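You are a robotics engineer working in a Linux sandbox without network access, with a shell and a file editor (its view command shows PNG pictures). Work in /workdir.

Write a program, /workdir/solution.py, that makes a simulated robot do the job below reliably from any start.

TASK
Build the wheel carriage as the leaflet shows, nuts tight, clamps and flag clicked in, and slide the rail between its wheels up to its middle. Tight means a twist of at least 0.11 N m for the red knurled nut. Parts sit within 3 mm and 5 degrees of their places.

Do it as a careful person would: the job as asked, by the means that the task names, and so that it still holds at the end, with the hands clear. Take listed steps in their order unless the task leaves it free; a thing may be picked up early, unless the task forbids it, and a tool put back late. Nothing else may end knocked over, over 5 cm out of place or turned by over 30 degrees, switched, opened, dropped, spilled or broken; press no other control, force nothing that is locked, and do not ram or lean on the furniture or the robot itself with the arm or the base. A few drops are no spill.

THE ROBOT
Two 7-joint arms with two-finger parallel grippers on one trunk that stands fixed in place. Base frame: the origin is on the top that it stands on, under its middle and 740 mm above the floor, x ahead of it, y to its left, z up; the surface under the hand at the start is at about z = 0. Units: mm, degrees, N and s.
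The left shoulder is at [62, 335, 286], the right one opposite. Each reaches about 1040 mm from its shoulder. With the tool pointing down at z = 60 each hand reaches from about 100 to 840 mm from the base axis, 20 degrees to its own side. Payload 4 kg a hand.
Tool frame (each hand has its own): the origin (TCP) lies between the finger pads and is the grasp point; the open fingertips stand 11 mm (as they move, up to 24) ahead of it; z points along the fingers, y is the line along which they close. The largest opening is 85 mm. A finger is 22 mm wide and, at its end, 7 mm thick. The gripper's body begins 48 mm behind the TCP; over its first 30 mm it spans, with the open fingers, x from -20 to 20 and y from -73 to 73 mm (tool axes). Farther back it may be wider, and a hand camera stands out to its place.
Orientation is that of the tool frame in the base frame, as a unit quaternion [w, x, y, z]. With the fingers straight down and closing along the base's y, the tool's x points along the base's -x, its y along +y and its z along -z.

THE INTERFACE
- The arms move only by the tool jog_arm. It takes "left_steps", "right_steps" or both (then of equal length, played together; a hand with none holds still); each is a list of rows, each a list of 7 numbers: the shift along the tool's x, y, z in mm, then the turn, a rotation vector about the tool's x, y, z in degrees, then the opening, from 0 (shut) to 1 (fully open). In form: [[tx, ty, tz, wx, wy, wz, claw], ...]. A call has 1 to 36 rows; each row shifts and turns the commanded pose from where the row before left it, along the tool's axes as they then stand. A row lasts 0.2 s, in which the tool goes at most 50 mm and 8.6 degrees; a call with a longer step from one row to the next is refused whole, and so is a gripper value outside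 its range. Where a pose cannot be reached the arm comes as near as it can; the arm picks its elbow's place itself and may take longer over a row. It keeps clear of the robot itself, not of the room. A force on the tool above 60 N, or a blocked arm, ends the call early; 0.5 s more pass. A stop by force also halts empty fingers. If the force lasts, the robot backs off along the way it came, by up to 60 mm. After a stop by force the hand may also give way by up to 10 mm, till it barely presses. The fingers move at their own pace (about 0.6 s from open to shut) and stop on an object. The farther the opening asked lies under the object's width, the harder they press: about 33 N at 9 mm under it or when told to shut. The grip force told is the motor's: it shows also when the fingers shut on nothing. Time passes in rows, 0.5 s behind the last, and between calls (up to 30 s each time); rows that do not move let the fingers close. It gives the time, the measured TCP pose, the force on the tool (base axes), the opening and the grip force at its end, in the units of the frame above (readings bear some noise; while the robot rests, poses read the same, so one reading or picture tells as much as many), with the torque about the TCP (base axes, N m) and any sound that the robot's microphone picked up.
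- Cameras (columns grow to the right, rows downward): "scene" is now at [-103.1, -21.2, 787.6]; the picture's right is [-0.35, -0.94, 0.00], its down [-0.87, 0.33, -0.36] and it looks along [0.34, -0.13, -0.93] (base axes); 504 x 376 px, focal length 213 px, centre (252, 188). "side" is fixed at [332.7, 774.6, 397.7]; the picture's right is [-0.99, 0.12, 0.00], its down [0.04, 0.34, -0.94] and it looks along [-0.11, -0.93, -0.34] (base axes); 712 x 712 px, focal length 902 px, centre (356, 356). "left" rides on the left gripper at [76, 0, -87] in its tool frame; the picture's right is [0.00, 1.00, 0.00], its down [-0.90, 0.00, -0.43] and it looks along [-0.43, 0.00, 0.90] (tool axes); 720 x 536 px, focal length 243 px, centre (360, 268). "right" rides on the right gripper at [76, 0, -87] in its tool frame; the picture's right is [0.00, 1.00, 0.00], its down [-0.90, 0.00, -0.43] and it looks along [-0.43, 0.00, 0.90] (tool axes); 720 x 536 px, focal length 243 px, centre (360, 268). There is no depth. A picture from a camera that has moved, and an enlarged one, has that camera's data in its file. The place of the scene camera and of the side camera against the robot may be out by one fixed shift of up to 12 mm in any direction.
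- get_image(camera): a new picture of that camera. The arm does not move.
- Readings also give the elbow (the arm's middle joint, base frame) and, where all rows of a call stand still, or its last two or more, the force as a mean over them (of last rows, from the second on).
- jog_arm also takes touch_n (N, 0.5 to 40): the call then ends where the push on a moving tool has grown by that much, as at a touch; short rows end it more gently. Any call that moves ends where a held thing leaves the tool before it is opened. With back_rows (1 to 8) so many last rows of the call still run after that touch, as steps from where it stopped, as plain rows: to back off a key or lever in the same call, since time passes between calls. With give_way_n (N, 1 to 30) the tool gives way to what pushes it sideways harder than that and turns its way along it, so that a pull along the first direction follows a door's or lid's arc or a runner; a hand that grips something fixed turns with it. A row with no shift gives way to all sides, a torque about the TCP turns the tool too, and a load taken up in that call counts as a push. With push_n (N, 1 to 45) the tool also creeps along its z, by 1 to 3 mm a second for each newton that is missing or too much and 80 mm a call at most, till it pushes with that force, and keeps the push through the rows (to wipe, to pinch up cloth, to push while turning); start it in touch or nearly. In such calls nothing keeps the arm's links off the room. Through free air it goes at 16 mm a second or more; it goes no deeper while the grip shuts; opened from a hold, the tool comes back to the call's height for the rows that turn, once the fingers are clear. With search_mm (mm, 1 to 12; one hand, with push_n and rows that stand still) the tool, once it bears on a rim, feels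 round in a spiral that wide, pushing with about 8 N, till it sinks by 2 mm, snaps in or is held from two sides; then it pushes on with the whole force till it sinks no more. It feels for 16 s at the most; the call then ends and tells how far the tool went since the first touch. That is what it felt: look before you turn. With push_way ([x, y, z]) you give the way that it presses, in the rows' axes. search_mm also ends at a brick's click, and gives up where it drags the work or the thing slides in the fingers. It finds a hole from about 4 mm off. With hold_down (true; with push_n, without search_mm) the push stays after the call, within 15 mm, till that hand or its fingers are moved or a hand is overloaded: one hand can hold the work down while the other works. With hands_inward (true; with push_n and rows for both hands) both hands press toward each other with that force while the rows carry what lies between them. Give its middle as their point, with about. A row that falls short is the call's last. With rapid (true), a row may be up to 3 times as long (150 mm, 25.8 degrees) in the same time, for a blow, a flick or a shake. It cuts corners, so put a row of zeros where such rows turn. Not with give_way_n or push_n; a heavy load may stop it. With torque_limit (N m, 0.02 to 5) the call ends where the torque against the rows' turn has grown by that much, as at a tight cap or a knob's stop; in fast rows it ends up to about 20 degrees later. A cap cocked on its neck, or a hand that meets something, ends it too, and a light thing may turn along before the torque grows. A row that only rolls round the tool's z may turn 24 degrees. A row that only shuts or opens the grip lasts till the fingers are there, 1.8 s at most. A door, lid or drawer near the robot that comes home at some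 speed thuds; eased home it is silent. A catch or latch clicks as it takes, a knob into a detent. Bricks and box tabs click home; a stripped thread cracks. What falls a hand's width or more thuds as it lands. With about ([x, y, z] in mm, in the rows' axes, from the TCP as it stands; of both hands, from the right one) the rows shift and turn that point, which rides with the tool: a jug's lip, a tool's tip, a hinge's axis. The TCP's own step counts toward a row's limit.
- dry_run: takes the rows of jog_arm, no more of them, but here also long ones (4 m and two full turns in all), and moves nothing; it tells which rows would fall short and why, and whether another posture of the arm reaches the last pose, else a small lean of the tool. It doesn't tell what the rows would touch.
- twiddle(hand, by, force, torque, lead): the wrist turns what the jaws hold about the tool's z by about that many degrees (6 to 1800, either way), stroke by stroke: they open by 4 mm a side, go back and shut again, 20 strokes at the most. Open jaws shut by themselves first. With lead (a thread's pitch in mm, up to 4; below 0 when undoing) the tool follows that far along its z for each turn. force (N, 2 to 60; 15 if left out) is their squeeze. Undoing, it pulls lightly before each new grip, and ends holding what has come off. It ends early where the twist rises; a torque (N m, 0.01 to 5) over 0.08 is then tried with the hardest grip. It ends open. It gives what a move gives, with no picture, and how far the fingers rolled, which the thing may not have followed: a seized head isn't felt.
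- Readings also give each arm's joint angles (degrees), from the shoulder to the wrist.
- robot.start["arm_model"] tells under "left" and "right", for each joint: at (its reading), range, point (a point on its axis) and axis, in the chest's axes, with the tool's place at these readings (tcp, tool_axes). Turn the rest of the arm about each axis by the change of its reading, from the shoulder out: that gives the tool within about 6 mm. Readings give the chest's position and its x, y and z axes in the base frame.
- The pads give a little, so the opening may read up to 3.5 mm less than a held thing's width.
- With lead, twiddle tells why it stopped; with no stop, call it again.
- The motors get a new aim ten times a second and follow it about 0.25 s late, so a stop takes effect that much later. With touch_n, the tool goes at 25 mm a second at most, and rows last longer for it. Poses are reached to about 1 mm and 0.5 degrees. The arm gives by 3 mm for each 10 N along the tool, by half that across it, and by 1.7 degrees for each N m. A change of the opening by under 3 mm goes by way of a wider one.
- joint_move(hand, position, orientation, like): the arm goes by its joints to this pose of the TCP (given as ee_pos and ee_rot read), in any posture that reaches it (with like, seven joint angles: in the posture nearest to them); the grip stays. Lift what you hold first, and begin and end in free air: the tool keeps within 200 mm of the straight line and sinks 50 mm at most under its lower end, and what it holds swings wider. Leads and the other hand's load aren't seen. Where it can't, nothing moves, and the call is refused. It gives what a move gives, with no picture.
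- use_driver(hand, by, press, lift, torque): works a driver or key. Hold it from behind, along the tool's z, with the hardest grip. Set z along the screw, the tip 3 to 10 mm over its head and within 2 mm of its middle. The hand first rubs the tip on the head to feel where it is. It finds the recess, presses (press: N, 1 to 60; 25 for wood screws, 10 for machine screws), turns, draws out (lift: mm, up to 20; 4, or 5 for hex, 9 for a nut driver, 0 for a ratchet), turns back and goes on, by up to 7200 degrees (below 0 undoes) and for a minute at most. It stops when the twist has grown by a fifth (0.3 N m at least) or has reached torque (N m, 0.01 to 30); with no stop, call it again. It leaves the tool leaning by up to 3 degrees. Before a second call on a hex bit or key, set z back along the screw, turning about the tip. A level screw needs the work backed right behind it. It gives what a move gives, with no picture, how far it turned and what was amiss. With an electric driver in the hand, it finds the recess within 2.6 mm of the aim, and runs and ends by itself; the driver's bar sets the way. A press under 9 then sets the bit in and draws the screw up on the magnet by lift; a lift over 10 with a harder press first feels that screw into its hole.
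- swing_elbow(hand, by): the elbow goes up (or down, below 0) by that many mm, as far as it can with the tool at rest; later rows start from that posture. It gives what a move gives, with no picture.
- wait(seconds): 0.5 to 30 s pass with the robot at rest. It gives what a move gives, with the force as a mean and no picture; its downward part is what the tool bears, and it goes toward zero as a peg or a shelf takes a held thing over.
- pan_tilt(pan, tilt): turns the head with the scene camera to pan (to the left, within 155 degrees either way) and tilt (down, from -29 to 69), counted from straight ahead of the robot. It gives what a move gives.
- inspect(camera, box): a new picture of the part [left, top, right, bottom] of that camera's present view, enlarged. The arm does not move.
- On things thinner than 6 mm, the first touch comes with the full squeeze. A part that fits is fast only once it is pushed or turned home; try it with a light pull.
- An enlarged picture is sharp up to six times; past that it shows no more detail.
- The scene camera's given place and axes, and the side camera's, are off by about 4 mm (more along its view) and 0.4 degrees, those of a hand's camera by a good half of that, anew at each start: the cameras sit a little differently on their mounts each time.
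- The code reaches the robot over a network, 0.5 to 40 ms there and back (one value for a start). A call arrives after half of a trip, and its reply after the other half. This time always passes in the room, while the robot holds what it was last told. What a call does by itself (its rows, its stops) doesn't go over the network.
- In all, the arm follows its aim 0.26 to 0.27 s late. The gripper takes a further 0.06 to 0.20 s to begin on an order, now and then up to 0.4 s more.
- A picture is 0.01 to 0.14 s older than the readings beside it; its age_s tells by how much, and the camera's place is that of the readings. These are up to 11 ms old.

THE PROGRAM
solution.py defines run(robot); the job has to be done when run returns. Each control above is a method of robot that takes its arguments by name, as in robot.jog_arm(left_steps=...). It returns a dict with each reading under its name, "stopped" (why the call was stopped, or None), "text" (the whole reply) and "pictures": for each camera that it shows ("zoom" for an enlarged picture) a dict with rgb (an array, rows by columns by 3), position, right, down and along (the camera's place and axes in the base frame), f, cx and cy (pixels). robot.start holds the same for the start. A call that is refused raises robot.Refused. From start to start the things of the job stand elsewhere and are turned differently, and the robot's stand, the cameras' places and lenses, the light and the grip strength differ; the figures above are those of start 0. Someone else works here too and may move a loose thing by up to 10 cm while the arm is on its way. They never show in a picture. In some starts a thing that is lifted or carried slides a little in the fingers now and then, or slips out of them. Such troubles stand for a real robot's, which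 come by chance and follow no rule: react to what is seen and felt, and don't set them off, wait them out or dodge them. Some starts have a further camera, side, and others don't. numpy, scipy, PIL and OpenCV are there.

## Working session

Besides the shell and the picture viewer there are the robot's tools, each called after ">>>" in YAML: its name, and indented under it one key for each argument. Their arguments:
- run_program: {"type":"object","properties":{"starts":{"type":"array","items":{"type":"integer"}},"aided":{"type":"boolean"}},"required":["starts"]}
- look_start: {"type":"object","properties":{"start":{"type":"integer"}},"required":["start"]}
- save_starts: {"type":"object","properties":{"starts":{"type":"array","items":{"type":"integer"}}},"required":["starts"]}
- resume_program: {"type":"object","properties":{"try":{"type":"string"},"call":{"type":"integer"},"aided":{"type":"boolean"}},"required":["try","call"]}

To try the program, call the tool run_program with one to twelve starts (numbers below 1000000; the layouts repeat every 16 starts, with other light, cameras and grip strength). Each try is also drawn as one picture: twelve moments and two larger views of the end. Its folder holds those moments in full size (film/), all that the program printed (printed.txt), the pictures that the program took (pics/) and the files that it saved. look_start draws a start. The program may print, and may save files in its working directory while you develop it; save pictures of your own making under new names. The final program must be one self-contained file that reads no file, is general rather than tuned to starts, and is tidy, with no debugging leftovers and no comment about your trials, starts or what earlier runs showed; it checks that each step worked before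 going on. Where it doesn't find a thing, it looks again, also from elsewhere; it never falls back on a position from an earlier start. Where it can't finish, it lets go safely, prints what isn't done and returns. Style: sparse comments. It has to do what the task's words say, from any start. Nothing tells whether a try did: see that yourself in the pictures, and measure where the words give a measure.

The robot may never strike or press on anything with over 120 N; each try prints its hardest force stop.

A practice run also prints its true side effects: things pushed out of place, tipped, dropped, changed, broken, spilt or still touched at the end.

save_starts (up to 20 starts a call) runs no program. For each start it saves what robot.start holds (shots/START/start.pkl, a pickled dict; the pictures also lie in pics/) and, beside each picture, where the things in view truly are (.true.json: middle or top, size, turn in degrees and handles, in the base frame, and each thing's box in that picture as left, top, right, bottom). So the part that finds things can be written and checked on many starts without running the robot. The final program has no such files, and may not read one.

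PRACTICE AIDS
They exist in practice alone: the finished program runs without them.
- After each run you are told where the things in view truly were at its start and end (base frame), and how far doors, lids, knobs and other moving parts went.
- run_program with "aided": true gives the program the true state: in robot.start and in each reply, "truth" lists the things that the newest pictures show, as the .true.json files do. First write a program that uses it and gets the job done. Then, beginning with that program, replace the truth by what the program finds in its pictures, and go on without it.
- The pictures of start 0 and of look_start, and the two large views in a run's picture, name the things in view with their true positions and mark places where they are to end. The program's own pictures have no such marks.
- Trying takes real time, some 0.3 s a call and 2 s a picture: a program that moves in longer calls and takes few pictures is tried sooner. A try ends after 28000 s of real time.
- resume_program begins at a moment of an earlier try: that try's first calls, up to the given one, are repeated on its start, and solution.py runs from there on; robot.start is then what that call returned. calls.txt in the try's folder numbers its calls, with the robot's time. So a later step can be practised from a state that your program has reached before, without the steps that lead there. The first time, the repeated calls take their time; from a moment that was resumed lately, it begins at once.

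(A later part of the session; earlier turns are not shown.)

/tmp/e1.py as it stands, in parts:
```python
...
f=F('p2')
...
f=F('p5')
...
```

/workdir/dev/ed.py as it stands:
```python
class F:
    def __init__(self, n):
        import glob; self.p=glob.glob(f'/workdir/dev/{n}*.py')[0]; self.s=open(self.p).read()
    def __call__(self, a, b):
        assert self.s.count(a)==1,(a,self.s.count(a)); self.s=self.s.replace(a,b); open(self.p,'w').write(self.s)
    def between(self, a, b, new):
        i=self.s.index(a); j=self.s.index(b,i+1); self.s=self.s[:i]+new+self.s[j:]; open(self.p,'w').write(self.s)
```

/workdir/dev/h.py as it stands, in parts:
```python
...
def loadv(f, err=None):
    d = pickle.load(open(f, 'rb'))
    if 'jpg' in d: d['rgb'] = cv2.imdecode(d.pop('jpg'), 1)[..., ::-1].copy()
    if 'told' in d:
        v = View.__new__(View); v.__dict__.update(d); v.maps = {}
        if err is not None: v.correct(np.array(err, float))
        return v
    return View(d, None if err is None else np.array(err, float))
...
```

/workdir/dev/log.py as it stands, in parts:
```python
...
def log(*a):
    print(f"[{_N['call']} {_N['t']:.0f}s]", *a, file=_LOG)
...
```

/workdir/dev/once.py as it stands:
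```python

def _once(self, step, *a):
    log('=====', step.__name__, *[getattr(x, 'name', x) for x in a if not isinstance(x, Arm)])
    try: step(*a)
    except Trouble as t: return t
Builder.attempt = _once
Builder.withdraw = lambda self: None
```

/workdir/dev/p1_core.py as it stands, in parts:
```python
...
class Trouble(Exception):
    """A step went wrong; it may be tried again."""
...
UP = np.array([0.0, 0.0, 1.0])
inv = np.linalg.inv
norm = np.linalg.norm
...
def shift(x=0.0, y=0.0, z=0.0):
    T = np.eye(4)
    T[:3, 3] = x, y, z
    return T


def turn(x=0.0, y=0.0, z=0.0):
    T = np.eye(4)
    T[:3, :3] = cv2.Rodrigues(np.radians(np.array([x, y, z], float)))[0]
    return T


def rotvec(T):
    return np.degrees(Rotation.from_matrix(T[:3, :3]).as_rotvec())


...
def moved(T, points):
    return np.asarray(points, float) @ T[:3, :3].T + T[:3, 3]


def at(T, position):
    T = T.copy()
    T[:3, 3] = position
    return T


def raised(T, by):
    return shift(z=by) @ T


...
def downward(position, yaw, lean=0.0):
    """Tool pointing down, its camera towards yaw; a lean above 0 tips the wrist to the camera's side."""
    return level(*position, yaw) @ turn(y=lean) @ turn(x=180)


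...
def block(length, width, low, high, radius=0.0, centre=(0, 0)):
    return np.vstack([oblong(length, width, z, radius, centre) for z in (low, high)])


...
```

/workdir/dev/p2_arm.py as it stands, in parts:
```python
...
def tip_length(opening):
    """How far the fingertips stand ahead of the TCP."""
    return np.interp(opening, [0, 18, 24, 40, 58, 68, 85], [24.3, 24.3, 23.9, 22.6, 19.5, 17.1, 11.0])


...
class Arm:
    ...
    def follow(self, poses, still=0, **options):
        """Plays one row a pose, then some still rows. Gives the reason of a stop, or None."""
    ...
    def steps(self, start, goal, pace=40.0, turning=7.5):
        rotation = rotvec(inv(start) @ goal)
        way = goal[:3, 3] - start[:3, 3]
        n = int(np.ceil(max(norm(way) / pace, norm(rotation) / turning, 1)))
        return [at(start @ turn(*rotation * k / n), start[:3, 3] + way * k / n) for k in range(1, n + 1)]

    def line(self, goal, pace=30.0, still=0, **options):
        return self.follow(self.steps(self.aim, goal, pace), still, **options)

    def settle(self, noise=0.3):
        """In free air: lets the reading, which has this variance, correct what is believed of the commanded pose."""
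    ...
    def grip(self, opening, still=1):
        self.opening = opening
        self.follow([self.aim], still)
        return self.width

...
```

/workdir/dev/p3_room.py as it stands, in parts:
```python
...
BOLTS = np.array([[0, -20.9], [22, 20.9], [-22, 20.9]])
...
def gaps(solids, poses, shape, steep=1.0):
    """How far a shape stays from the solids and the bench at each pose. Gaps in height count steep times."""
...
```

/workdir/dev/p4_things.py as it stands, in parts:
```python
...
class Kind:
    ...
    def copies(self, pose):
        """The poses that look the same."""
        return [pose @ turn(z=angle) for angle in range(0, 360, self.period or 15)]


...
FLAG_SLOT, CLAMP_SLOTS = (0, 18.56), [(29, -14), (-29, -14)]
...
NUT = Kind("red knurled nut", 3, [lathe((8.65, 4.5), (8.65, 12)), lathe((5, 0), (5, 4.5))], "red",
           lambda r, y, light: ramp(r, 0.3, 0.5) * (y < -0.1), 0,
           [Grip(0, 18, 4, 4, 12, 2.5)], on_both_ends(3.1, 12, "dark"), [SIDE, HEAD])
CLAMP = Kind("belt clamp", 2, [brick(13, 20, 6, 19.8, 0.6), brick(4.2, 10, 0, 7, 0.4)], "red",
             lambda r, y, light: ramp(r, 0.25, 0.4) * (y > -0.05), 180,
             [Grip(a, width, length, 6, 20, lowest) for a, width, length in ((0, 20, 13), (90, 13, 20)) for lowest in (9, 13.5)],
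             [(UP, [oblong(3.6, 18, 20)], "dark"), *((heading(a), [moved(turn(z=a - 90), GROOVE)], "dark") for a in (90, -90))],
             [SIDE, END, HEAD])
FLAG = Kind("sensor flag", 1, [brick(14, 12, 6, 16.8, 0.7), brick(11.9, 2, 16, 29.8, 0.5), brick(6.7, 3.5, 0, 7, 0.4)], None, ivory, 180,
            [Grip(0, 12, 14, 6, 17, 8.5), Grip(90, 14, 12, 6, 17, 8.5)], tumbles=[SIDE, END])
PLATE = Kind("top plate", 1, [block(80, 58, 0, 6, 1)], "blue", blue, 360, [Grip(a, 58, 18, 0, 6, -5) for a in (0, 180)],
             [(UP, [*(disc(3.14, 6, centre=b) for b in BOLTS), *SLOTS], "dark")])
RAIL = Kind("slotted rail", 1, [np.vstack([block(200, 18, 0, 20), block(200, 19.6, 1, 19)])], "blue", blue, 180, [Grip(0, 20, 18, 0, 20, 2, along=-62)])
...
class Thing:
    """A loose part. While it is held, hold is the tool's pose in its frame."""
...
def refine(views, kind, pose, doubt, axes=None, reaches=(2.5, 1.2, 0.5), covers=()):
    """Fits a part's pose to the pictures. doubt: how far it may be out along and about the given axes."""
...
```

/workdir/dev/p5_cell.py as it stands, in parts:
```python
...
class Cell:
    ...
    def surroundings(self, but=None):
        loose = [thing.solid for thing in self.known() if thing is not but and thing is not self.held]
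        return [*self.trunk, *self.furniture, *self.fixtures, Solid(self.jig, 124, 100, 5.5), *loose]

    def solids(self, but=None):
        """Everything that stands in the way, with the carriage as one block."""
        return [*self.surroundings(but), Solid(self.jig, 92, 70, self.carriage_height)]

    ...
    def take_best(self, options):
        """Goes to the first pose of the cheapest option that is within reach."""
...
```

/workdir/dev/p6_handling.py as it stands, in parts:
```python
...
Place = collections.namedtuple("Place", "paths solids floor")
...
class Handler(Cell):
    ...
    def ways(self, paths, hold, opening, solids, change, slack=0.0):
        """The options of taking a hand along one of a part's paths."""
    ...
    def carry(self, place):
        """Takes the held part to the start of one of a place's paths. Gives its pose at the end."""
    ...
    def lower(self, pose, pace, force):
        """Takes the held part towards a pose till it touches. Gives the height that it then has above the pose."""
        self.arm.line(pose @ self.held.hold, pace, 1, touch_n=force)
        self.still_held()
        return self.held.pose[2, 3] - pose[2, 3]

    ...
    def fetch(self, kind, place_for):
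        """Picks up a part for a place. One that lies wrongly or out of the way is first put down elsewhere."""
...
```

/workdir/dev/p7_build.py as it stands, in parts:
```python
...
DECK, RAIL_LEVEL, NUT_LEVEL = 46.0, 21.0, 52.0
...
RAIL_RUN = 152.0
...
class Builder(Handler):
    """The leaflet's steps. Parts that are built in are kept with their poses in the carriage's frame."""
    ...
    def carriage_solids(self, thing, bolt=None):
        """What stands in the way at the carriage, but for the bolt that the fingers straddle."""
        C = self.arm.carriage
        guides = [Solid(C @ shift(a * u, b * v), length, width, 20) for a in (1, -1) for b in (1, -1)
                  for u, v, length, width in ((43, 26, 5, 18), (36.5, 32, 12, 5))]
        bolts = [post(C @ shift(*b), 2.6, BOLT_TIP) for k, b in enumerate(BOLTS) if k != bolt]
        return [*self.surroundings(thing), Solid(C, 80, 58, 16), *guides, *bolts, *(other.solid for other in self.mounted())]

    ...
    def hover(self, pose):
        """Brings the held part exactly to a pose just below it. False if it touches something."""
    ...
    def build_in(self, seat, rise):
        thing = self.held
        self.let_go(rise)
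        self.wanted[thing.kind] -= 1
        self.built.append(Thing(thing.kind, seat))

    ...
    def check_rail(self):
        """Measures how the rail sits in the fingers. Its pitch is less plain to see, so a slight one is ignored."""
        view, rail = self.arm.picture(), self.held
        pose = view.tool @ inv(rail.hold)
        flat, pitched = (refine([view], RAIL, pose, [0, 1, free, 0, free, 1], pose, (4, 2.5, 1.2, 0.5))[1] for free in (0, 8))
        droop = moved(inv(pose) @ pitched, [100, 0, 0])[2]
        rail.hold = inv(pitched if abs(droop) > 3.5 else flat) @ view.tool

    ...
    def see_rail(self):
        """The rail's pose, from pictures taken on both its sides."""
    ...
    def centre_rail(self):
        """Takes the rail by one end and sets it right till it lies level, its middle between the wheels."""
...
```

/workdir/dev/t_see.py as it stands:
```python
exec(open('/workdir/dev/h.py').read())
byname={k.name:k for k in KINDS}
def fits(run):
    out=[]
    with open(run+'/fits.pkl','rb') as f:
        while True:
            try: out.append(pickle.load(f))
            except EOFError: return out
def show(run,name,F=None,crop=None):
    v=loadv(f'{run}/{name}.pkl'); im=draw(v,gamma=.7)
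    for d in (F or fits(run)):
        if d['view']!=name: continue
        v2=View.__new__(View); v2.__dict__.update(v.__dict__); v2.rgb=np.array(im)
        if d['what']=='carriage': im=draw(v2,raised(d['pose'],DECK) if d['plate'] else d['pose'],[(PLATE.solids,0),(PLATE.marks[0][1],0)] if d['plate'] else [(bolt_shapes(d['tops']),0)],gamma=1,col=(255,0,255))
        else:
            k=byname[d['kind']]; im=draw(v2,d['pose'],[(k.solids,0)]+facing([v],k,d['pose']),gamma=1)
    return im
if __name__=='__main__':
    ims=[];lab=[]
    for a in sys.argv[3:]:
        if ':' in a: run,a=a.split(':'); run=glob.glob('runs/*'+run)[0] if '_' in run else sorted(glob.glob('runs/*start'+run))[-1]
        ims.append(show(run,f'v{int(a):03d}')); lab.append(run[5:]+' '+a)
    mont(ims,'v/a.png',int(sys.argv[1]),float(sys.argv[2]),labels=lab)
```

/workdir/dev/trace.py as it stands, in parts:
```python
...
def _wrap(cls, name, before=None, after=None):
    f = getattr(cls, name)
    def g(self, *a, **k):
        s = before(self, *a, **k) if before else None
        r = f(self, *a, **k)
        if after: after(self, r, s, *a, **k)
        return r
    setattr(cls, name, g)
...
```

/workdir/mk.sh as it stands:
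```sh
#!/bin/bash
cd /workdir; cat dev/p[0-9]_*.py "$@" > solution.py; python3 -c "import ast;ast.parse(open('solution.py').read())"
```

```bash
cd /workdir && cat > /tmp/a.py <<'EOF'
exec(open('/workdir/dev/t_see.py').read().split("if __name__")[0])
def pairs(run):
    F=[d for d in fits(run) if d['what']=='carriage']
    names=[l.split()[4] for l in open(run+'/log.txt') if 'see rail' in l]
    for n in names:
        d=[d for d in F if d['view']==n][-1]
        yield n,[loadv(f"{run}/v{int(n[1:])-k:03d}.pkl") for k in (1,0)],d['old'],d['pose']
for run in sorted(glob.glob('runs/02[67]_start*')):
    for n,views,old,C in list(pairs(run))[:2 if '026' in run else 12]:
        th=[Thing(NUT,C@shift(*b,52)) for b in BOLTS]+[Thing(RAIL,C@shift(0,0,21))]
        if '026' in run: th+=[Thing(CLAMP,C@shift(*s,46)) for s in CLAMP_SLOTS]+[Thing(FLAG,C@shift(*FLAG_SLOT,46))]
        cov=[b for t in th for b in t.bodies]
        s,deck=refine(views,PLATE,raised(old,DECK),[1.5,1.5,2,0,0,1.5],covers=cov)
        C2=raised(deck,-DECK)
        cover=[moved(C2, block(82, 60, 16, 52))]
        sh,T=max((refine(views,RAIL,C2@shift(0,0,30)@turn(0,p,0)@shift(0,0,-10),[6,2,3,0,5,3],C,(6,4,2.5,1.2,0.5),cover) for p in (-4,0,4)),key=lambda f:f[0])
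        r=inv(C2)@T
        print(run[-7:],n,'plate %.2f z %.1f'%(s,C2[2,3]),'rail %.2f'%sh,moved(r,[0,0,10]),rotvec(r))
EOF
python3 /tmp/a.py
```

```text
start50 v085 plate 0.64 z 0.1 rail 0.49 [ 0.85  0.52 28.58] [-0.01  0.34 -0.49]
start53 v076 plate 0.53 z -0.6 rail 0.49 [-0.1  -0.38 29.37] [ 0.05 -4.09  1.41]
start53 v078 plate 0.51 z -0.1 rail 0.49 [-2.41  0.17 28.24] [ 0.02 -4.34  1.72]
start54 v083 plate 0.51 z -0.0 rail 0.48 [-0.24 -0.39 29.44] [ 0.05 -4.43  1.5 ]
start54 v085 plate 0.59 z -0.3 rail 0.47 [-4.   -0.69 29.32] [-0.01 -4.32  1.3 ]
start57 v081 plate 0.61 z -0.9 rail 0.50 [ 1.05 -0.39 29.82] [-0.02 -4.63  1.51]
start57 v083 plate 0.55 z -0.9 rail 0.49 [-2.96 -0.75 29.38] [ 0.04 -3.91  1.25]
start58 v086 plate 0.59 z 0.4 rail 0.52 [ 0.7  -0.66 29.45] [ 0.   -0.61  0.24]
start60 v091 plate 0.66 z -0.5 rail 0.59 [ 3.5   0.33 30.01] [-0.04  0.13 -0.68]
start60 v093 plate 0.68 z 0.9 rail 0.57 [-0.32 -0.14 28.66] [-0.08  1.38 -2.3 ]
start62 v084 plate 0.56 z -0.7 rail 0.48 [-0.8   0.2  29.54] [-0.08  4.01 -1.54]
start62 v086 plate 0.54 z -0.7 rail 0.49 [-0.76  0.18 29.39] [-0.07  4.04 -1.54]
start43 v005 plate 0.73 z -0.1 rail 0.50 [ 0.67 -0.28 29.81] [ 0.04 -1.04  1.18]
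start43 v008 plate 0.73 z -0.0 rail 0.50 [ 0.17  0.18 29.97] [-0.03 -0.49 -0.77]
start43 v011 plate 0.71 z -0.3 rail 0.50 [ 0.43 -0.26 29.9 ] [ 0.02 -0.52  0.48]
start43 v014 plate 0.76 z 0.1 rail 0.49 [-1.59 -0.35 33.19] [-0.    0.4  -0.02]
start43 v017 plate 0.72 z -0.2 rail 0.50 [ 0.51 -0.38 29.93] [-0.    0.13  0.  ]
start43 v020 plate 0.76 z 0.2 rail 0.48 [-2.45 -0.7  33.34] [-0.01  0.93 -0.15]
start43 v022 plate 0.66 z -0.1 rail 0.50 [-2.05 -0.7  32.36] [-0.01 -0.25 -0.2 ]
start43 v024 plate 0.71 z -0.0 rail 0.51 [ 0.32 -0.76 32.26] [-0.01 -0.35 -0.21]
start43 v027 plate 0.70 z 0.0 rail 0.50 [ 0.31 -0.11 29.53] [ 0.02 -4.19  0.62]
start43 v029 plate 0.75 z 0.0 rail 0.49 [-0.59  0.2  29.96] [-0.06  0.78 -1.65]
```

```bash
cd /workdir && cat > /tmp/e.py <<'EOF'
exec(open('/workdir/dev/ed.py').read())
f=F('p7')
f.between("    def guide_rail(","    def see_rail(",'''    def rail_place(self, rail):
        """The ways in from either side. They run along the jig, for the carriage lines up in its guides when it is pressed."""
        seats = RAIL.copies(at(self.jig, self.arm.carriage[:3, 3] + (RAIL_LEVEL - 0.4) * UP))
        paths = [[T @ shift(-RAIL_RUN, 0, 30), T @ shift(-RAIL_RUN), T] for T in seats]
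        body = np.c_[RAIL.skin, np.zeros(len(RAIL.skin))]
        paths = [path for path in paths if gaps(self.surroundings(rail), path, body).min() > 2]
        if not paths:
            raise Trouble("there is no room for the rail")
        return Place(paths, self.carriage_solids(rail), None)

    def guide_rail(self, seat):
        """Takes the held rail along its line, by stages, to a seat. False if it meets something."""
        for along in (-105, -50, -4, 0):
            goal = seat @ shift(along)
            self.lower(goal, 3, 7)
            if norm(self.held.pose[:3, 3] - goal[:3, 3]) > 8:
                return False
            self.arm.settle()
        return True

    def push_rail(self, home):
        """Slides the held rail in. It is let go pressed towards the pair of wheels, lest it drop out of one of them."""
        arm = self.arm
        for aside in ((0, 0), (0, 1.5), (0, -1.5), (1.2, 0), (-1.2, 0), (0, 3), (0, -3), (0, 4.5)):
            self.check_rail()
            seat = home @ shift(0, *aside)
            self.hover(seat @ shift(-RAIL_RUN))
            if self.guide_rail(seat):
                arm.line(shift(*4 * arm.carriage[:3, 1]) @ arm.aim, 1, 1, touch_n=3)
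                return self.build_in(inv(arm.carriage) @ home, 45)
            arm.line(seat @ shift(-RAIL_RUN) @ self.held.hold, 6)
        raise Trouble("the rail does not go in between the wheels")

    def slide_rail(self):
        self.fetch(RAIL, self.rail_place)
        self.push_rail(self.carry(self.rail_place(self.held)))

''')
f.between("    def centre_rail(","    def steps(",'''    def draw_rail(self, seen):
        """Takes the rail by one end and draws it out of the carriage. Gives its seat."""
        arm, hold = self.arm, downward([-64, 0, 2 + tip_length(20)], 0)
        place, paths = self.rail_place(None), []
        for _, out, home in place.paths:
            pose = min(RAIL.copies(seen), key=lambda T: norm(rotvec(inv(home) @ T)))
            paths.append([raised(pose, 45), pose, out, home])
        best = self.take_best([way._replace(opening=34) for way in self.ways(paths, hold, 34, place.solids[:-1], 0) if way.arm is arm])
        if best is None or arm.line(best.poses[1], 5, 2, touch_n=4):
            raise Trouble("the rail's end cannot be reached")
        arm.settle()
        arm.line(best.poses[1])
        self.held, self.span, self.grasped = self.built.pop(), 20, arm.grip(0)
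        self.held.hold, self.wanted[RAIL] = hold, 1
        arm.follow(arm.steps(arm.aim, best.poses[3], 1, 0.7) + arm.steps(best.poses[3], best.poses[2], 8))
        return best.part

    def fit_rail(self):
        """Slides the rail in, anew if need be, till it lies level with its middle between the wheels."""
        if self.wanted[RAIL]:
            self.fetch(RAIL, self.rail_place)
            self.push_rail(self.carry(self.rail_place(self.held)))
        for _ in range(3):
            seen = self.see_rail()
            off = inv(self.arm.carriage) @ seen
            along, _, height = moved(off, RAIL.middle) - RAIL.middle - RAIL_LEVEL * UP
            if abs(along) < 1.8 and -2.8 < height < 0.8 and norm(rotvec(off)) < 3:
                return
            self.push_rail(self.draw_rail(seen))
        raise Trouble("the rail does not stay level at its middle")

''')
f.between("    def slide_rail(","    def see_rail(","")
f('''[("slide the rail in", self.slide_rail), ("bring the rail to its middle", self.centre_rail)]''','''[("slide the rail in up to its middle", self.fit_rail)]''')
EOF
python3 /tmp/e.py; cat > dev/x8.py <<'EOF'
_ERR = [(0, 0, 1.5, 1), (0, 0, 0, 0), (0, 0, -1, -1), (0, 0, 0, 0), (0, 0, 0, 0), (0, 0, 0, 0), (0, 0, 0, 0), (0, 0, 0, 0), (0, 0, 0, 0)]
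_pr = Builder.push_rail
def _push(self, home):
    dv, dyaw, dz, dp = _ERR.pop(0) if _ERR else (0, 0, 0, 0)
    log('TEST', dz, dp)
    h = self.held.hold; self.held.hold = at(turn(y=-dp) @ at(h, [0, 0, 0]), h[:3, 3] + dz * UP)
    _pr(self, home)
Builder.push_rail = _push
def _exp(self):
    self.fit_rail()
    while _ERR:
        self.push_rail(self.draw_rail(_seen[0])); self.fit_rail()
_seen = [None]
_wrap(Builder, 'see_rail', after=lambda c, r, s: _seen.__setitem__(0, r))
Builder.steps = lambda self: [('exp', self._exp)]
Builder._exp = _exp
EOF
./mk.sh dev/log.py dev/trace.py dev/resume.py dev/once.py dev/x8.py
```

```text
(no output)
```

>>> resume_program:
  try: "020_start43"
  call: 461

```text
start 43: the program ran to its end; ended at 1626 s after 276 calls; force stops 0; side effects: none; picture: runs/028_start43/film.png
truly, at the start (base frame, mm): round spacer middle [254.0, -108.0, 5.0], turned -107.0 degrees; guide wheel middle [268.0, 113.0, 5.0], turned 113.0 degrees; round spacer middle [277.0, 163.0, 5.0], turned -10.0 degrees; round spacer middle [276.0, 308.0, 5.0], turned -95.0 degrees; guide wheel middle [353.0, 181.0, 5.0], turned -117.0 degrees; round spacer middle [205.0, 116.0, 5.0], turned 49.0 degrees; guide wheel middle [322.0, 234.0, 5.0], turned -90.0 degrees; round spacer middle [436.0, 188.0, 5.0], turned -179.0 degrees; hex spacer middle [105.0, 35.0, 5.0], turned -6.0 degrees; top plate middle [356.0, -164.0, 18.0], turned -96.0 degrees; slotted rail middle [427.0, 43.0, 10.0], turned -87.0 degrees; red knurled nut middle [127.0, -78.0, 6.0], turned -93.0 degrees; red knurled nut middle [197.0, -95.0, 6.0], turned 15.0 degrees; red knurled nut middle [149.0, -221.0, 6.0], turned 20.0 degrees; belt clamp middle [334.0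, -227.0, 16.0], turned -96.0 degrees; belt clamp middle [287.0, -253.0, 7.0], turned 77.0 degrees
truly, at the end (base frame, mm): round spacer middle [267.0, 32.0, 21.0], turned 90.0 degrees; guide wheel middle [224.0, 11.0, 31.0], turned 131.0 degrees; round spacer middle [266.0, 32.0, 41.0], turned 0.0 degrees; guide wheel middle [267.0, -12.0, 31.0], turned 173.0 degrees; guide wheel middle [267.0, 32.0, 31.0], turned 0.0 degrees; hex spacer middle [225.0, 11.0, 21.0], turned 24.0 degrees; top plate middle [246.0, 11.0, 49.0], turned -90.0 degrees; slotted rail middle [246.0, 11.0, 30.0], turned 91.0 degrees; red knurled nut middle [266.0, -12.0, 59.0], turned -87.0 degrees; red knurled nut middle [225.0, 10.0, 59.0], turned 19.0 degrees; red knurled nut middle [266.0, 32.0, 59.0], turned 27.0 degrees; belt clamp middle [334.0, -227.0, 16.0], turned -96.0 degrees; belt clamp middle [287.0, -253.0, 7.0], turned 77.0 degrees; sensor flag middle [368.0, -248.0, 21.0], turned -96.0 degrees; carriage plate middle [245.0, 10.0, 37.0], turned -90.0 degrees; clamp holder middle [352.0, -204.0, 8.0], turned -96.0 degrees
737 calls 1626 s; real 736 []
```

```bash
cd /workdir && grep "TEST\|see rail\|TROUBLE\|STOP" runs/028_start43/log.txt | cut -c1-150
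```

```text
[480 1136s] TEST 1.5 1
[497 1168s] see rail v005 [ 1.2  0.4 29.3] [ 0.  -1.5  0.9] [0.5, 0.5, 0.5] C-jig [-0.9  0.2] 0.4
[510 1194s] TEST 0 0
[527 1224s] see rail v008 [-1.7 -0.1 29.3] [ 0.1 -4.5  1.9] [0.51, 0.51, 0.51] C-jig [-0.8  0.7] -0.1
[540 1252s] TEST -1 -1
[557 1282s] see rail v011 [ 0.5 -0.3 29.9] [ 0.  -1.2  1.1] [0.5, 0.5, 0.5] C-jig [-0.9  0.8] 0.1
[570 1310s] TEST 0 0
[587 1340s] see rail v014 [ 0.7 -0.3 30.3] [ 0.  -1.   0.8] [0.48, 0.48, 0.48] C-jig [-1.   0.7] 0.2
[600 1368s] TEST 0 0
[617 1398s] see rail v017 [-0.3  0.2 29.7] [ 0.  -1.3  1. ] [0.51, 0.51, 0.51] C-jig [-0.9  0.3] 0.3
[630 1425s] TEST 0 0
[647 1455s] see rail v020 [ 0.2  0.2 29.7] [ 0.  -1.   0.5] [0.5, 0.5, 0.5] C-jig [-0.7  0.4] 0.4
[660 1482s] TEST 0 0
[677 1512s] see rail v023 [-0.6 -0.2 29.9] [ 0.  -1.1  1.2] [0.5, 0.5, 0.5] C-jig [-1.   0.8] -0.1
[690 1539s] TEST 0 0
[707 1569s] see rail v026 [-1.  -0.2 29.7] [-0.  -1.   0.8] [0.5, 0.5, 0.5] C-jig [-0.9  0.8] 0.1
[720 1596s] TEST 0 0
[737 1626s] see rail v029 [-0.3 -0.3 29.8] [ 0.  -1.1  1.1] [0.5, 0.49, 0.49] C-jig [-1.   0.9] 0.1
```

```bash
cd /workdir && cat > /tmp/e.py <<'EOF'
exec(open('/workdir/dev/ed.py').read())
f=F('p7')
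f("""                arm.line(shift(*4 * arm.carriage[:3, 1]) @ arm.aim, 1, 1, touch_n=3)
""","""                across = arm.carriage[:3, 1]
                arm.line(at(turn(z=0.6 * (home[:3, 1] @ across)) @ arm.aim, arm.aim[:3, 3]))
                arm.line(shift(*4 * across) @ arm.aim, 1, 1, touch_n=3)
""")
EOF
python3 /tmp/e.py; ./mk.sh dev/log.py dev/trace.py
```

```text
(no output)
```

>>> run_program:
  starts: [64,65,67,68,71,72,75,79]

```text
start 64: the program ran to its end; ended at 1376 s after 604 calls; force stops 0; side effects: none; picture: runs/029_start64/film.png
truly, at the start (base frame, mm): round spacer middle [105.0, -145.0, 5.0], turned -13.0 degrees; guide wheel middle [204.0, 130.0, 5.0], turned 12.0 degrees; round spacer middle [368.0, -171.0, 5.0], turned -142.0 degrees; round spacer middle [150.0, 101.0, 5.0], turned -128.0 degrees; guide wheel middle [302.0, 150.0, 5.0], turned -77.0 degrees; round spacer middle [221.0, -101.0, 5.0], turned 37.0 degrees; guide wheel middle [197.0, 193.0, 5.0], turned -104.0 degrees; round spacer middle [298.0, 272.0, 5.0], turned -90.0 degrees; hex spacer middle [136.0, 154.0, 5.0], turned -16.0 degrees; top plate middle [267.0, -190.0, 18.0], turned -87.0 degrees; slotted rail middle [391.0, 28.0, 10.0], turned -95.0 degrees; red knurled nut middle [153.0, -44.0, 6.0], turned -106.0 degrees; red knurled nut middle [133.0, -90.0, 6.0], turned 38.0 degrees; red knurled nut middle [160.0, -203.0, 6.0], turned -102.0 degrees; belt clamp middle [254.0, -256.0, 16.0], turned -87.0 degrees; belt clamp middle [256.0, -291.0, 16.0], turned -87.0 degrees
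truly, at the end (base frame, mm): round spacer middle [224.0, 10.0, 41.0], turned -90.0 degrees; guide wheel middle [224.0, 10.0, 31.0], turned -58.0 degrees; round spacer middle [267.0, -12.0, 41.0], turned 141.0 degrees; round spacer middle [266.0, 32.0, 21.0], turned -132.0 degrees; guide wheel middle [267.0, -12.0, 31.0], turned -153.0 degrees; round spacer middle [267.0, -12.0, 21.0], turned -18.0 degrees; guide wheel middle [267.0, 32.0, 31.0], turned -173.0 degrees; round spacer middle [267.0, 32.0, 41.0], turned -159.0 degrees; hex spacer middle [224.0, 11.0, 21.0], turned -21.0 degrees; top plate middle [246.0, 11.0, 49.0], turned -90.0 degrees; slotted rail middle [246.0, 11.0, 30.0], turned 91.0 degrees; red knurled nut middle [225.0, 10.0, 59.0], turned -100.0 degrees; red knurled nut middle [266.0, -12.0, 59.0], turned 45.0 degrees; red knurled nut middle [266.0, 32.0, 59.0], turned -81.0 degrees; belt clamp middle [232.0, -18.0, 56.0], turned -90.0 degrees; belt clamp middle [232.0, 40.0, 56.0], turned -90.0 degrees
604 calls 1376 s; real 1857 []

start 65: the program ran to its end; ended at 732 s after 511 calls; force stops 0; side effects: none; picture: runs/029_start65/film.png
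truly, at the start (base frame, mm): round spacer middle [394.0, 139.0, 5.0], turned -9.0 degrees; guide wheel middle [269.0, 217.0, 5.0], turned -66.0 degrees; round spacer middle [236.0, 154.0, 5.0], turned -169.0 degrees; round spacer middle [342.0, 236.0, 5.0], turned 103.0 degrees; guide wheel middle [449.0, 207.0, 5.0], turned -67.0 degrees; round spacer middle [159.0, 256.0, 5.0], turned 151.0 degrees; guide wheel middle [202.0, 322.0, 5.0], turned -57.0 degrees; round spacer middle [117.0, 138.0, 5.0], turned 29.0 degrees; hex spacer middle [394.0, 33.0, 5.0], turned -174.0 degrees; top plate middle [421.0, -93.0, 18.0], turned -124.0 degrees; slotted rail middle [462.0, 75.0, 10.0], turned -89.0 degrees; red knurled nut middle [253.0, -51.0, 6.0], turned -58.0 degrees; red knurled nut middle [192.0, -4.0, 6.0], turned -105.0 degrees; red knurled nut middle [247.0, -98.0, 6.0], turned -124.0 degrees; belt clamp middle [372.0, -138.0, 16.0], turned -124.0 degrees; belt clamp middle [337.0, -163.0, 15.0], turned 50.0 degrees
truly, at the end (base frame, mm): round spacer middle [343.0, 106.0, 11.0], turned -4.0 degrees; guide wheel middle [273.0, 60.0, 31.0], turned -67.0 degrees; round spacer middle [316.0, 38.0, 21.0], turned 71.0 degrees; round spacer middle [316.0, 82.0, 21.0], turned 104.0 degrees; guide wheel middle [315.0, 38.0, 31.0], turned -69.0 degrees; round spacer middle [159.0, 256.0, 5.0], turned 151.0 degrees; guide wheel middle [277.0, 137.0, 5.0], turned -61.0 degrees; round spacer middle [117.0, 138.0, 5.0], turned 29.0 degrees; hex spacer middle [274.0, 60.0, 21.0], turned -150.0 degrees; top plate middle [421.0, -93.0, 18.0], turned -124.0 degrees; slotted rail middle [462.0, 75.0, 10.0], turned -89.0 degrees; red knurled nut middle [253.0,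 -51.0, 6.0], turned -58.0 degrees; red knurled nut middle [192.0, -4.0, 6.0], turned -105.0 degrees; red knurled nut middle [247.0, -98.0, 6.0], turned -124.0 degrees; belt clamp middle [372.0, -138.0, 16.0], turned -124.0 degrees; belt clamp middle [337.0, -163.0, 15.0], turned 50.0 degrees
Stopped: the fingers did not close on the guide wheel as they should. Not done: put a guide wheel on the second bolt of the pair; put a round spacer on the lone bolt; put a round spacer on the first bolt of the pair; put a round spacer on the second bolt of the pair; put the top plate on; screw a nut tight on the lone bolt; screw a nut tight on the first bolt of the pair; screw a nut tight on the second bolt of the pair; click the sensor flag in; click a belt clamp in; click a belt clamp in; slide the rail in up to its middle.
511 calls 732 s; real 569 ['; the commanded pose is now the measured one', 'the round spacer slipped out of the fingers', '; the commanded pose is now the measured one', 'the guide wheel slipped out of the fingers', '; the commanded pose is now the measured one', 'the guide wheel slipped out of the fingers', 'the guide wheel is not between the fingers', 'the guide wheel is not between the fingers']

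start 67: the program ran to its end; ended at 1332 s after 570 calls; force stops 0; side effects: none; picture: runs/029_start67/film.png
truly, at the start (base frame, mm): round spacer middle [245.0, -48.0, 5.0], turned -144.0 degrees; guide wheel middle [267.0, -95.0, 5.0], turned 79.0 degrees; round spacer middle [247.0, -321.0, 5.0], turned -107.0 degrees; round spacer middle [270.0, -166.0, 5.0], turned -71.0 degrees; guide wheel middle [171.0, -202.0, 5.0], turned -27.0 degrees; round spacer middle [315.0, -403.0, 5.0], turned -143.0 degrees; guide wheel middle [129.0, -88.0, 5.0], turned -78.0 degrees; round spacer middle [371.0, -30.0, 5.0], turned 7.0 degrees; hex spacer middle [282.0, 64.0, 5.0], turned -64.0 degrees; top plate middle [453.0, -293.0, 18.0], turned -57.0 degrees; slotted rail middle [418.0, -134.0, 10.0], turned -49.0 degrees; red knurled nut middle [413.0, -371.0, 6.0], turned -53.0 degrees; red knurled nut middle [347.0, -422.0, 6.0], turned -78.0 degrees; red knurled nut middle [312.0, -473.0, 6.0], turned -22.0 degrees; belt clamp middle [475.0, -356.0, 16.0], turned -57.0 degrees; belt clamp middle [494.0, -386.0, 16.0], turned -57.0 degrees
truly, at the end (base frame, mm): round spacer middle [338.0, -244.0, 41.0], turned -166.0 degrees; guide wheel middle [338.0, -244.0, 31.0], turned 59.0 degrees; round spacer middle [307.0, -213.0, 21.0], turned -120.0 degrees; round spacer middle [338.0, -244.0, 21.0], turned -41.0 degrees; guide wheel middle [292.0, -258.0, 31.0], turned -23.0 degrees; round spacer middle [293.0, -258.0, 41.0], turned -139.0 degrees; guide wheel middle [307.0, -213.0, 31.0], turned -120.0 degrees; round spacer middle [307.0, -213.0, 41.0], turned -21.0 degrees; hex spacer middle [292.0, -258.0, 21.0], turned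 -42.0 degrees; top plate middle [307.0, -243.0, 49.0], turned -45.0 degrees; slotted rail middle [307.0, -243.0, 30.0], turned -46.0 degrees; red knurled nut middle [293.0, -258.0, 59.0], turned -158.0 degrees; red knurled nut middle [338.0, -244.0, 59.0], turned -79.0 degrees; red knurled nut middle [307.0, -213.0, 59.0], turned -19.0 degrees; belt clamp middle [318.0, -274.0, 56.0], turned -45.0 degrees; belt clamp middle [276.0, -233.0, 56.0], turned -45.0 degrees
570 calls 1332 s; real 1814 []

start 68: the program ran to its end; ended at 1137 s after 494 calls; force stops 0; side effects: none; picture: runs/029_start68/film.png
truly, at the start (base frame, mm): round spacer middle [267.0, -327.0, 5.0], turned 108.0 degrees; guide wheel middle [402.0, -134.0, 5.0], turned -60.0 degrees; round spacer middle [170.0, -61.0, 5.0], turned -84.0 degrees; round spacer middle [271.0, -199.0, 5.0], turned 150.0 degrees; guide wheel middle [328.0, -137.0, 5.0], turned -24.0 degrees; round spacer middle [377.0, 37.0, 5.0], turned -128.0 degrees; guide wheel middle [241.0, -57.0, 5.0], turned -48.0 degrees; round spacer middle [309.0, -207.0, 5.0], turned -101.0 degrees; hex spacer middle [512.0, -210.0, 5.0], turned -136.0 degrees; top plate middle [592.0, -333.0, 18.0], turned -33.0 degrees; slotted rail middle [476.0, -112.0, 10.0], turned -43.0 degrees; red knurled nut middle [380.0, -448.0, 6.0], turned -177.0 degrees; red knurled nut middle [418.0, -466.0, 6.0], turned -22.0 degrees; red knurled nut middle [551.0, -437.0, 6.0], turned -56.0 degrees; belt clamp middle [637.0, -382.0, 16.0], turned -33.0 degrees; belt clamp middle [666.0, -402.0, 16.0], turned -33.0 degrees
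truly, at the end (base frame, mm): round spacer middle [414.0, -249.0, 21.0], turned 109.0 degrees; guide wheel middle [399.0, -294.0, 31.0], turned -65.0 degrees; round spacer middle [414.0, -249.0, 41.0], turned -74.0 degrees; round spacer middle [399.0, -294.0, 41.0], turned 145.0 degrees; guide wheel middle [445.0, -280.0, 31.0], turned -22.0 degrees; round spacer middle [445.0, -280.0, 41.0], turned -126.0 degrees; guide wheel middle [414.0, -249.0, 31.0], turned -38.0 degrees; round spacer middle [445.0, -280.0, 21.0], turned -54.0 degrees; hex spacer middle [399.0, -294.0, 21.0], turned -167.0 degrees; top plate middle [414.0, -279.0, 49.0], turned -45.0 degrees; slotted rail middle [413.0, -278.0, 30.0], turned -46.0 degrees; red knurled nut middle [399.0, -294.0, 59.0], turned -176.0 degrees; red knurled nut middle [445.0, -280.0, 59.0], turned -15.0 degrees; red knurled nut middle [413.0, -249.0, 59.0], turned -55.0 degrees; belt clamp middle [425.0, -310.0, 56.0], turned -44.0 degrees; belt clamp middle [384.0, -269.0, 56.0], turned -45.0 degrees
494 calls 1137 s; real 1653 []

start 71: the program ran to its end; ended at 1173 s after 520 calls; force stops 0; side effects: none; picture: runs/029_start71/film.png
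truly, at the start (base frame, mm): round spacer middle [457.0, -346.0, 5.0], turned 21.0 degrees; guide wheel middle [251.0, -242.0, 5.0], turned -44.0 degrees; round spacer middle [274.0, -332.0, 5.0], turned 163.0 degrees; round spacer middle [422.0, -160.0, 5.0], turned 37.0 degrees; guide wheel middle [281.0, -87.0, 5.0], turned -73.0 degrees; round spacer middle [319.0, -151.0, 5.0], turned -112.0 degrees; guide wheel middle [204.0, -62.0, 5.0], turned -32.0 degrees; round spacer middle [361.0, -10.0, 5.0], turned -157.0 degrees; hex spacer middle [298.0, -307.0, 5.0], turned -59.0 degrees; top plate middle [535.0, -286.0, 18.0], turned -61.0 degrees; slotted rail middle [489.0, -106.0, 10.0], turned -41.0 degrees; red knurled nut middle [383.0, -411.0, 6.0], turned -67.0 degrees; red knurled nut middle [352.0, -371.0, 6.0], turned -13.0 degrees; red knurled nut middle [462.0, -510.0, 6.0], turned -49.0 degrees; belt clamp middle [553.0, -350.0, 16.0], turned -61.0 degrees; belt clamp middle [569.0, -381.0, 16.0], turned -61.0 degrees
truly, at the end (base frame, mm): round spacer middle [364.0, -258.0, 41.0], turned 21.0 degrees; guide wheel middle [364.0, -259.0, 31.0], turned -43.0 degrees; round spacer middle [409.0, -244.0, 41.0], turned -41.0 degrees; round spacer middle [410.0, -244.0, 21.0], turned 86.0 degrees; guide wheel middle [410.0, -244.0, 31.0], turned 86.0 degrees; round spacer middle [378.0, -214.0, 21.0], turned -132.0 degrees; guide wheel middle [378.0, -213.0, 31.0], turned 59.0 degrees; round spacer middle [378.0, -213.0, 41.0], turned -69.0 degrees; hex spacer middle [364.0, -259.0, 21.0], turned -45.0 degrees; top plate middle [379.0, -244.0, 49.0], turned -45.0 degrees; slotted rail middle [379.0, -243.0, 30.0], turned -46.0 degrees; red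 knurled nut middle [409.0, -245.0, 59.0], turned -29.0 degrees; red knurled nut middle [364.0, -259.0, 59.0], turned -12.0 degrees; red knurled nut middle [378.0, -213.0, 59.0], turned -48.0 degrees; belt clamp middle [390.0, -274.0, 56.0], turned -45.0 degrees; belt clamp middle [349.0, -234.0, 56.0], turned -45.0 degrees
520 calls 1173 s; real 1640 []

start 72: the program ran to its end; ended at 1298 s after 571 calls; force stops 0; side effects: none; picture: runs/029_start72/film.png
truly, at the start (base frame, mm): round spacer middle [390.0, 188.0, 5.0], turned -100.0 degrees; guide wheel middle [218.0, 168.0, 5.0], turned 149.0 degrees; round spacer middle [352.0, 8.0, 5.0], turned -62.0 degrees; round spacer middle [311.0, 214.0, 5.0], turned -20.0 degrees; guide wheel middle [323.0, 172.0, 5.0], turned -57.0 degrees; round spacer middle [154.0, 140.0, 5.0], turned 67.0 degrees; guide wheel middle [373.0, 248.0, 5.0], turned -60.0 degrees; round spacer middle [444.0, 273.0, 5.0], turned 169.0 degrees; hex spacer middle [382.0, 57.0, 5.0], turned 11.0 degrees; top plate middle [277.0, -187.0, 18.0], turned -88.0 degrees; slotted rail middle [434.0, 61.0, 10.0], turned -93.0 degrees; red knurled nut middle [216.0, -98.0, 6.0], turned -83.0 degrees; red knurled nut middle [161.0, -26.0, 6.0], turned -61.0 degrees; red knurled nut middle [184.0, -137.0, 6.0], turned -80.0 degrees; belt clamp middle [263.0, -253.0, 16.0], turned -88.0 degrees; belt clamp middle [264.0, -288.0, 16.0], turned -88.0 degrees
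truly, at the end (base frame, mm): round spacer middle [266.0, -11.0, 41.0], turned 106.0 degrees; guide wheel middle [224.0, 10.0, 31.0], turned -168.0 degrees; round spacer middle [266.0, -11.0, 21.0], turned -11.0 degrees; round spacer middle [224.0, 10.0, 41.0], turned 12.0 degrees; guide wheel middle [267.0, -12.0, 31.0], turned 128.0 degrees; round spacer middle [267.0, 32.0, 21.0], turned -39.0 degrees; guide wheel middle [267.0, 32.0, 31.0], turned -84.0 degrees; round spacer middle [266.0, 32.0, 41.0], turned 162.0 degrees; hex spacer middle [224.0, 10.0, 21.0], turned 52.0 degrees; top plate middle [245.0, 11.0, 49.0], turned -90.0 degrees; slotted rail middle [246.0, 10.0, 30.0], turned -89.0 degrees; red knurled nut middle [266.0, -12.0, 59.0], turned -75.0 degrees; red knurled nut middle [225.0, 10.0, 59.0], turned -53.0 degrees; red knurled nut middle [266.0, 32.0, 59.0], turned -58.0 degrees; belt clamp middle [231.0, -18.0, 56.0], turned -90.0 degrees; belt clamp middle [231.0, 40.0, 56.0], turned -88.0 degrees
571 calls 1298 s; real 1794 ['the round spacer is not between the fingers']

start 75: the program ran to its end; ended at 1306 s after 608 calls; force stops 0; side effects: none; picture: runs/029_start75/film.png
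truly, at the start (base frame, mm): round spacer middle [254.0, -107.0, 5.0], turned -107.0 degrees; guide wheel middle [268.0, 113.0, 5.0], turned 113.0 degrees; round spacer middle [277.0, 163.0, 5.0], turned -10.0 degrees; round spacer middle [276.0, 308.0, 5.0], turned -95.0 degrees; guide wheel middle [353.0, 181.0, 5.0], turned -117.0 degrees; round spacer middle [205.0, 116.0, 5.0], turned 49.0 degrees; guide wheel middle [322.0, 234.0, 5.0], turned -90.0 degrees; round spacer middle [435.0, 188.0, 5.0], turned -179.0 degrees; hex spacer middle [105.0, 35.0, 5.0], turned -6.0 degrees; top plate middle [356.0, -164.0, 18.0], turned -96.0 degrees; slotted rail middle [427.0, 43.0, 10.0], turned -87.0 degrees; red knurled nut middle [127.0, -78.0, 6.0], turned -93.0 degrees; red knurled nut middle [198.0, -94.0, 6.0], turned 15.0 degrees; red knurled nut middle [149.0, -221.0, 6.0], turned 20.0 degrees; belt clamp middle [334.0, -227.0, 16.0], turned -96.0 degrees; belt clamp middle [287.0, -253.0, 7.0], turned 77.0 degrees
truly, at the end (base frame, mm): round spacer middle [267.0, 32.0, 21.0], turned 174.0 degrees; guide wheel middle [224.0, 10.0, 31.0], turned 111.0 degrees; round spacer middle [225.0, 10.0, 41.0], turned -10.0 degrees; round spacer middle [267.0, 32.0, 41.0], turned 173.0 degrees; guide wheel middle [267.0, -12.0, 31.0], turned 151.0 degrees; round spacer middle [267.0, -12.0, 21.0], turned -29.0 degrees; guide wheel middle [267.0, 32.0, 31.0], turned 174.0 degrees; round spacer middle [267.0, -12.0, 41.0], turned 44.0 degrees; hex spacer middle [224.0, 10.0, 21.0], turned -31.0 degrees; top plate middle [245.0, 10.0, 49.0], turned -89.0 degrees; slotted rail middle [246.0, 9.0, 30.0], turned 90.0 degrees; red knurled nut middle [266.0, -12.0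, 59.0], turned -88.0 degrees; red knurled nut middle [225.0, 10.0, 59.0], turned 16.0 degrees; red knurled nut middle [266.0, 32.0, 59.0], turned 24.0 degrees; belt clamp middle [232.0, -19.0, 56.0], turned -90.0 degrees; belt clamp middle [231.0, 39.0, 56.0], turned 91.0 degrees
608 calls 1306 s; real 1728 ['the nut is not tight on the plate']

start 79: the program ran to its end; ended at 479 s after 393 calls; force stops 0; side effects: none; picture: runs/029_start79/film.png
truly, at the start (base frame, mm): round spacer middle [375.0, -1.0, 5.0], turned -12.0 degrees; guide wheel middle [420.0, 297.0, 5.0], turned 32.0 degrees; round spacer middle [375.0, 333.0, 5.0], turned -62.0 degrees; round spacer middle [367.0, 283.0, 5.0], turned -127.0 degrees; guide wheel middle [461.0, 192.0, 5.0], turned -111.0 degrees; round spacer middle [587.0, 277.0, 5.0], turned -10.0 degrees; guide wheel middle [537.0, 265.0, 5.0], turned -170.0 degrees; round spacer middle [583.0, 376.0, 5.0], turned -41.0 degrees; hex spacer middle [243.0, 305.0, 5.0], turned 155.0 degrees; top plate middle [259.0, 54.0, 18.0], turned -156.0 degrees; slotted rail middle [487.0, 125.0, 10.0], turned -122.0 degrees; red knurled nut middle [165.0, 195.0, 6.0], turned -152.0 degrees; red knurled nut middle [216.0, 154.0, 6.0], turned -154.0 degrees; red knurled nut middle [122.0, 124.0, 6.0], turned -128.0 degrees; belt clamp middle [193.0, 42.0, 16.0], turned -156.0 degrees; belt clamp middle [161.0, 28.0, 16.0], turned -156.0 degrees
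truly, at the end (base frame, mm): round spacer middle [375.0, -1.0, 5.0], turned -12.0 degrees; guide wheel middle [420.0, 297.0, 5.0], turned 32.0 degrees; round spacer middle [375.0, 333.0, 5.0], turned -62.0 degrees; round spacer middle [367.0, 283.0, 5.0], turned -127.0 degrees; guide wheel middle [461.0, 192.0, 5.0], turned -111.0 degrees; round spacer middle [587.0, 277.0, 5.0], turned -10.0 degrees; guide wheel middle [537.0, 265.0, 5.0], turned -170.0 degrees; round spacer middle [583.0, 376.0, 5.0], turned -41.0 degrees; hex spacer middle [307.0, 202.0, 21.0], turned 167.0 degrees; top plate middle [259.0, 54.0, 18.0], turned -156.0 degrees; slotted rail middle [487.0, 125.0, 10.0], turned -122.0 degrees; red knurled nut middle [165.0, 195.0, 6.0], turned -152.0 degrees; red knurled nut middle [216.0, 154.0, 6.0], turned -154.0 degrees; red knurled nut middle [122.0, 124.0, 6.0], turned -128.0 degrees; belt clamp middle [193.0, 42.0, 16.0], turned -156.0 degrees; belt clamp middle [161.0, 28.0, 16.0], turned -156.0 degrees
Stopped: no hex spacer is to be found. Not done: put a hex spacer on the lone bolt; put a round spacer on the first bolt of the pair; put a round spacer on the second bolt of the pair; put a guide wheel on the lone bolt; put a guide wheel on the first bolt of the pair; put a guide wheel on the second bolt of the pair; put a round spacer on the lone bolt; put a round spacer on the first bolt of the pair; put a round spacer on the second bolt of the pair; put the top plate on; screw a nut tight on the lone bolt; screw a nut tight on the first bolt of the pair; screw a nut tight on the second bolt of the pair; click the sensor flag in; click a belt clamp in; click a belt clamp in; slide the rail in up to its middle.
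393 calls 479 s; real 438 ['the hex spacer slipped out of the fingers', 'no hex spacer is to be found', 'no hex spacer is to be found', 'no hex spacer is to be found', 'no hex spacer is to be found', 'no hex spacer is to be found']
```

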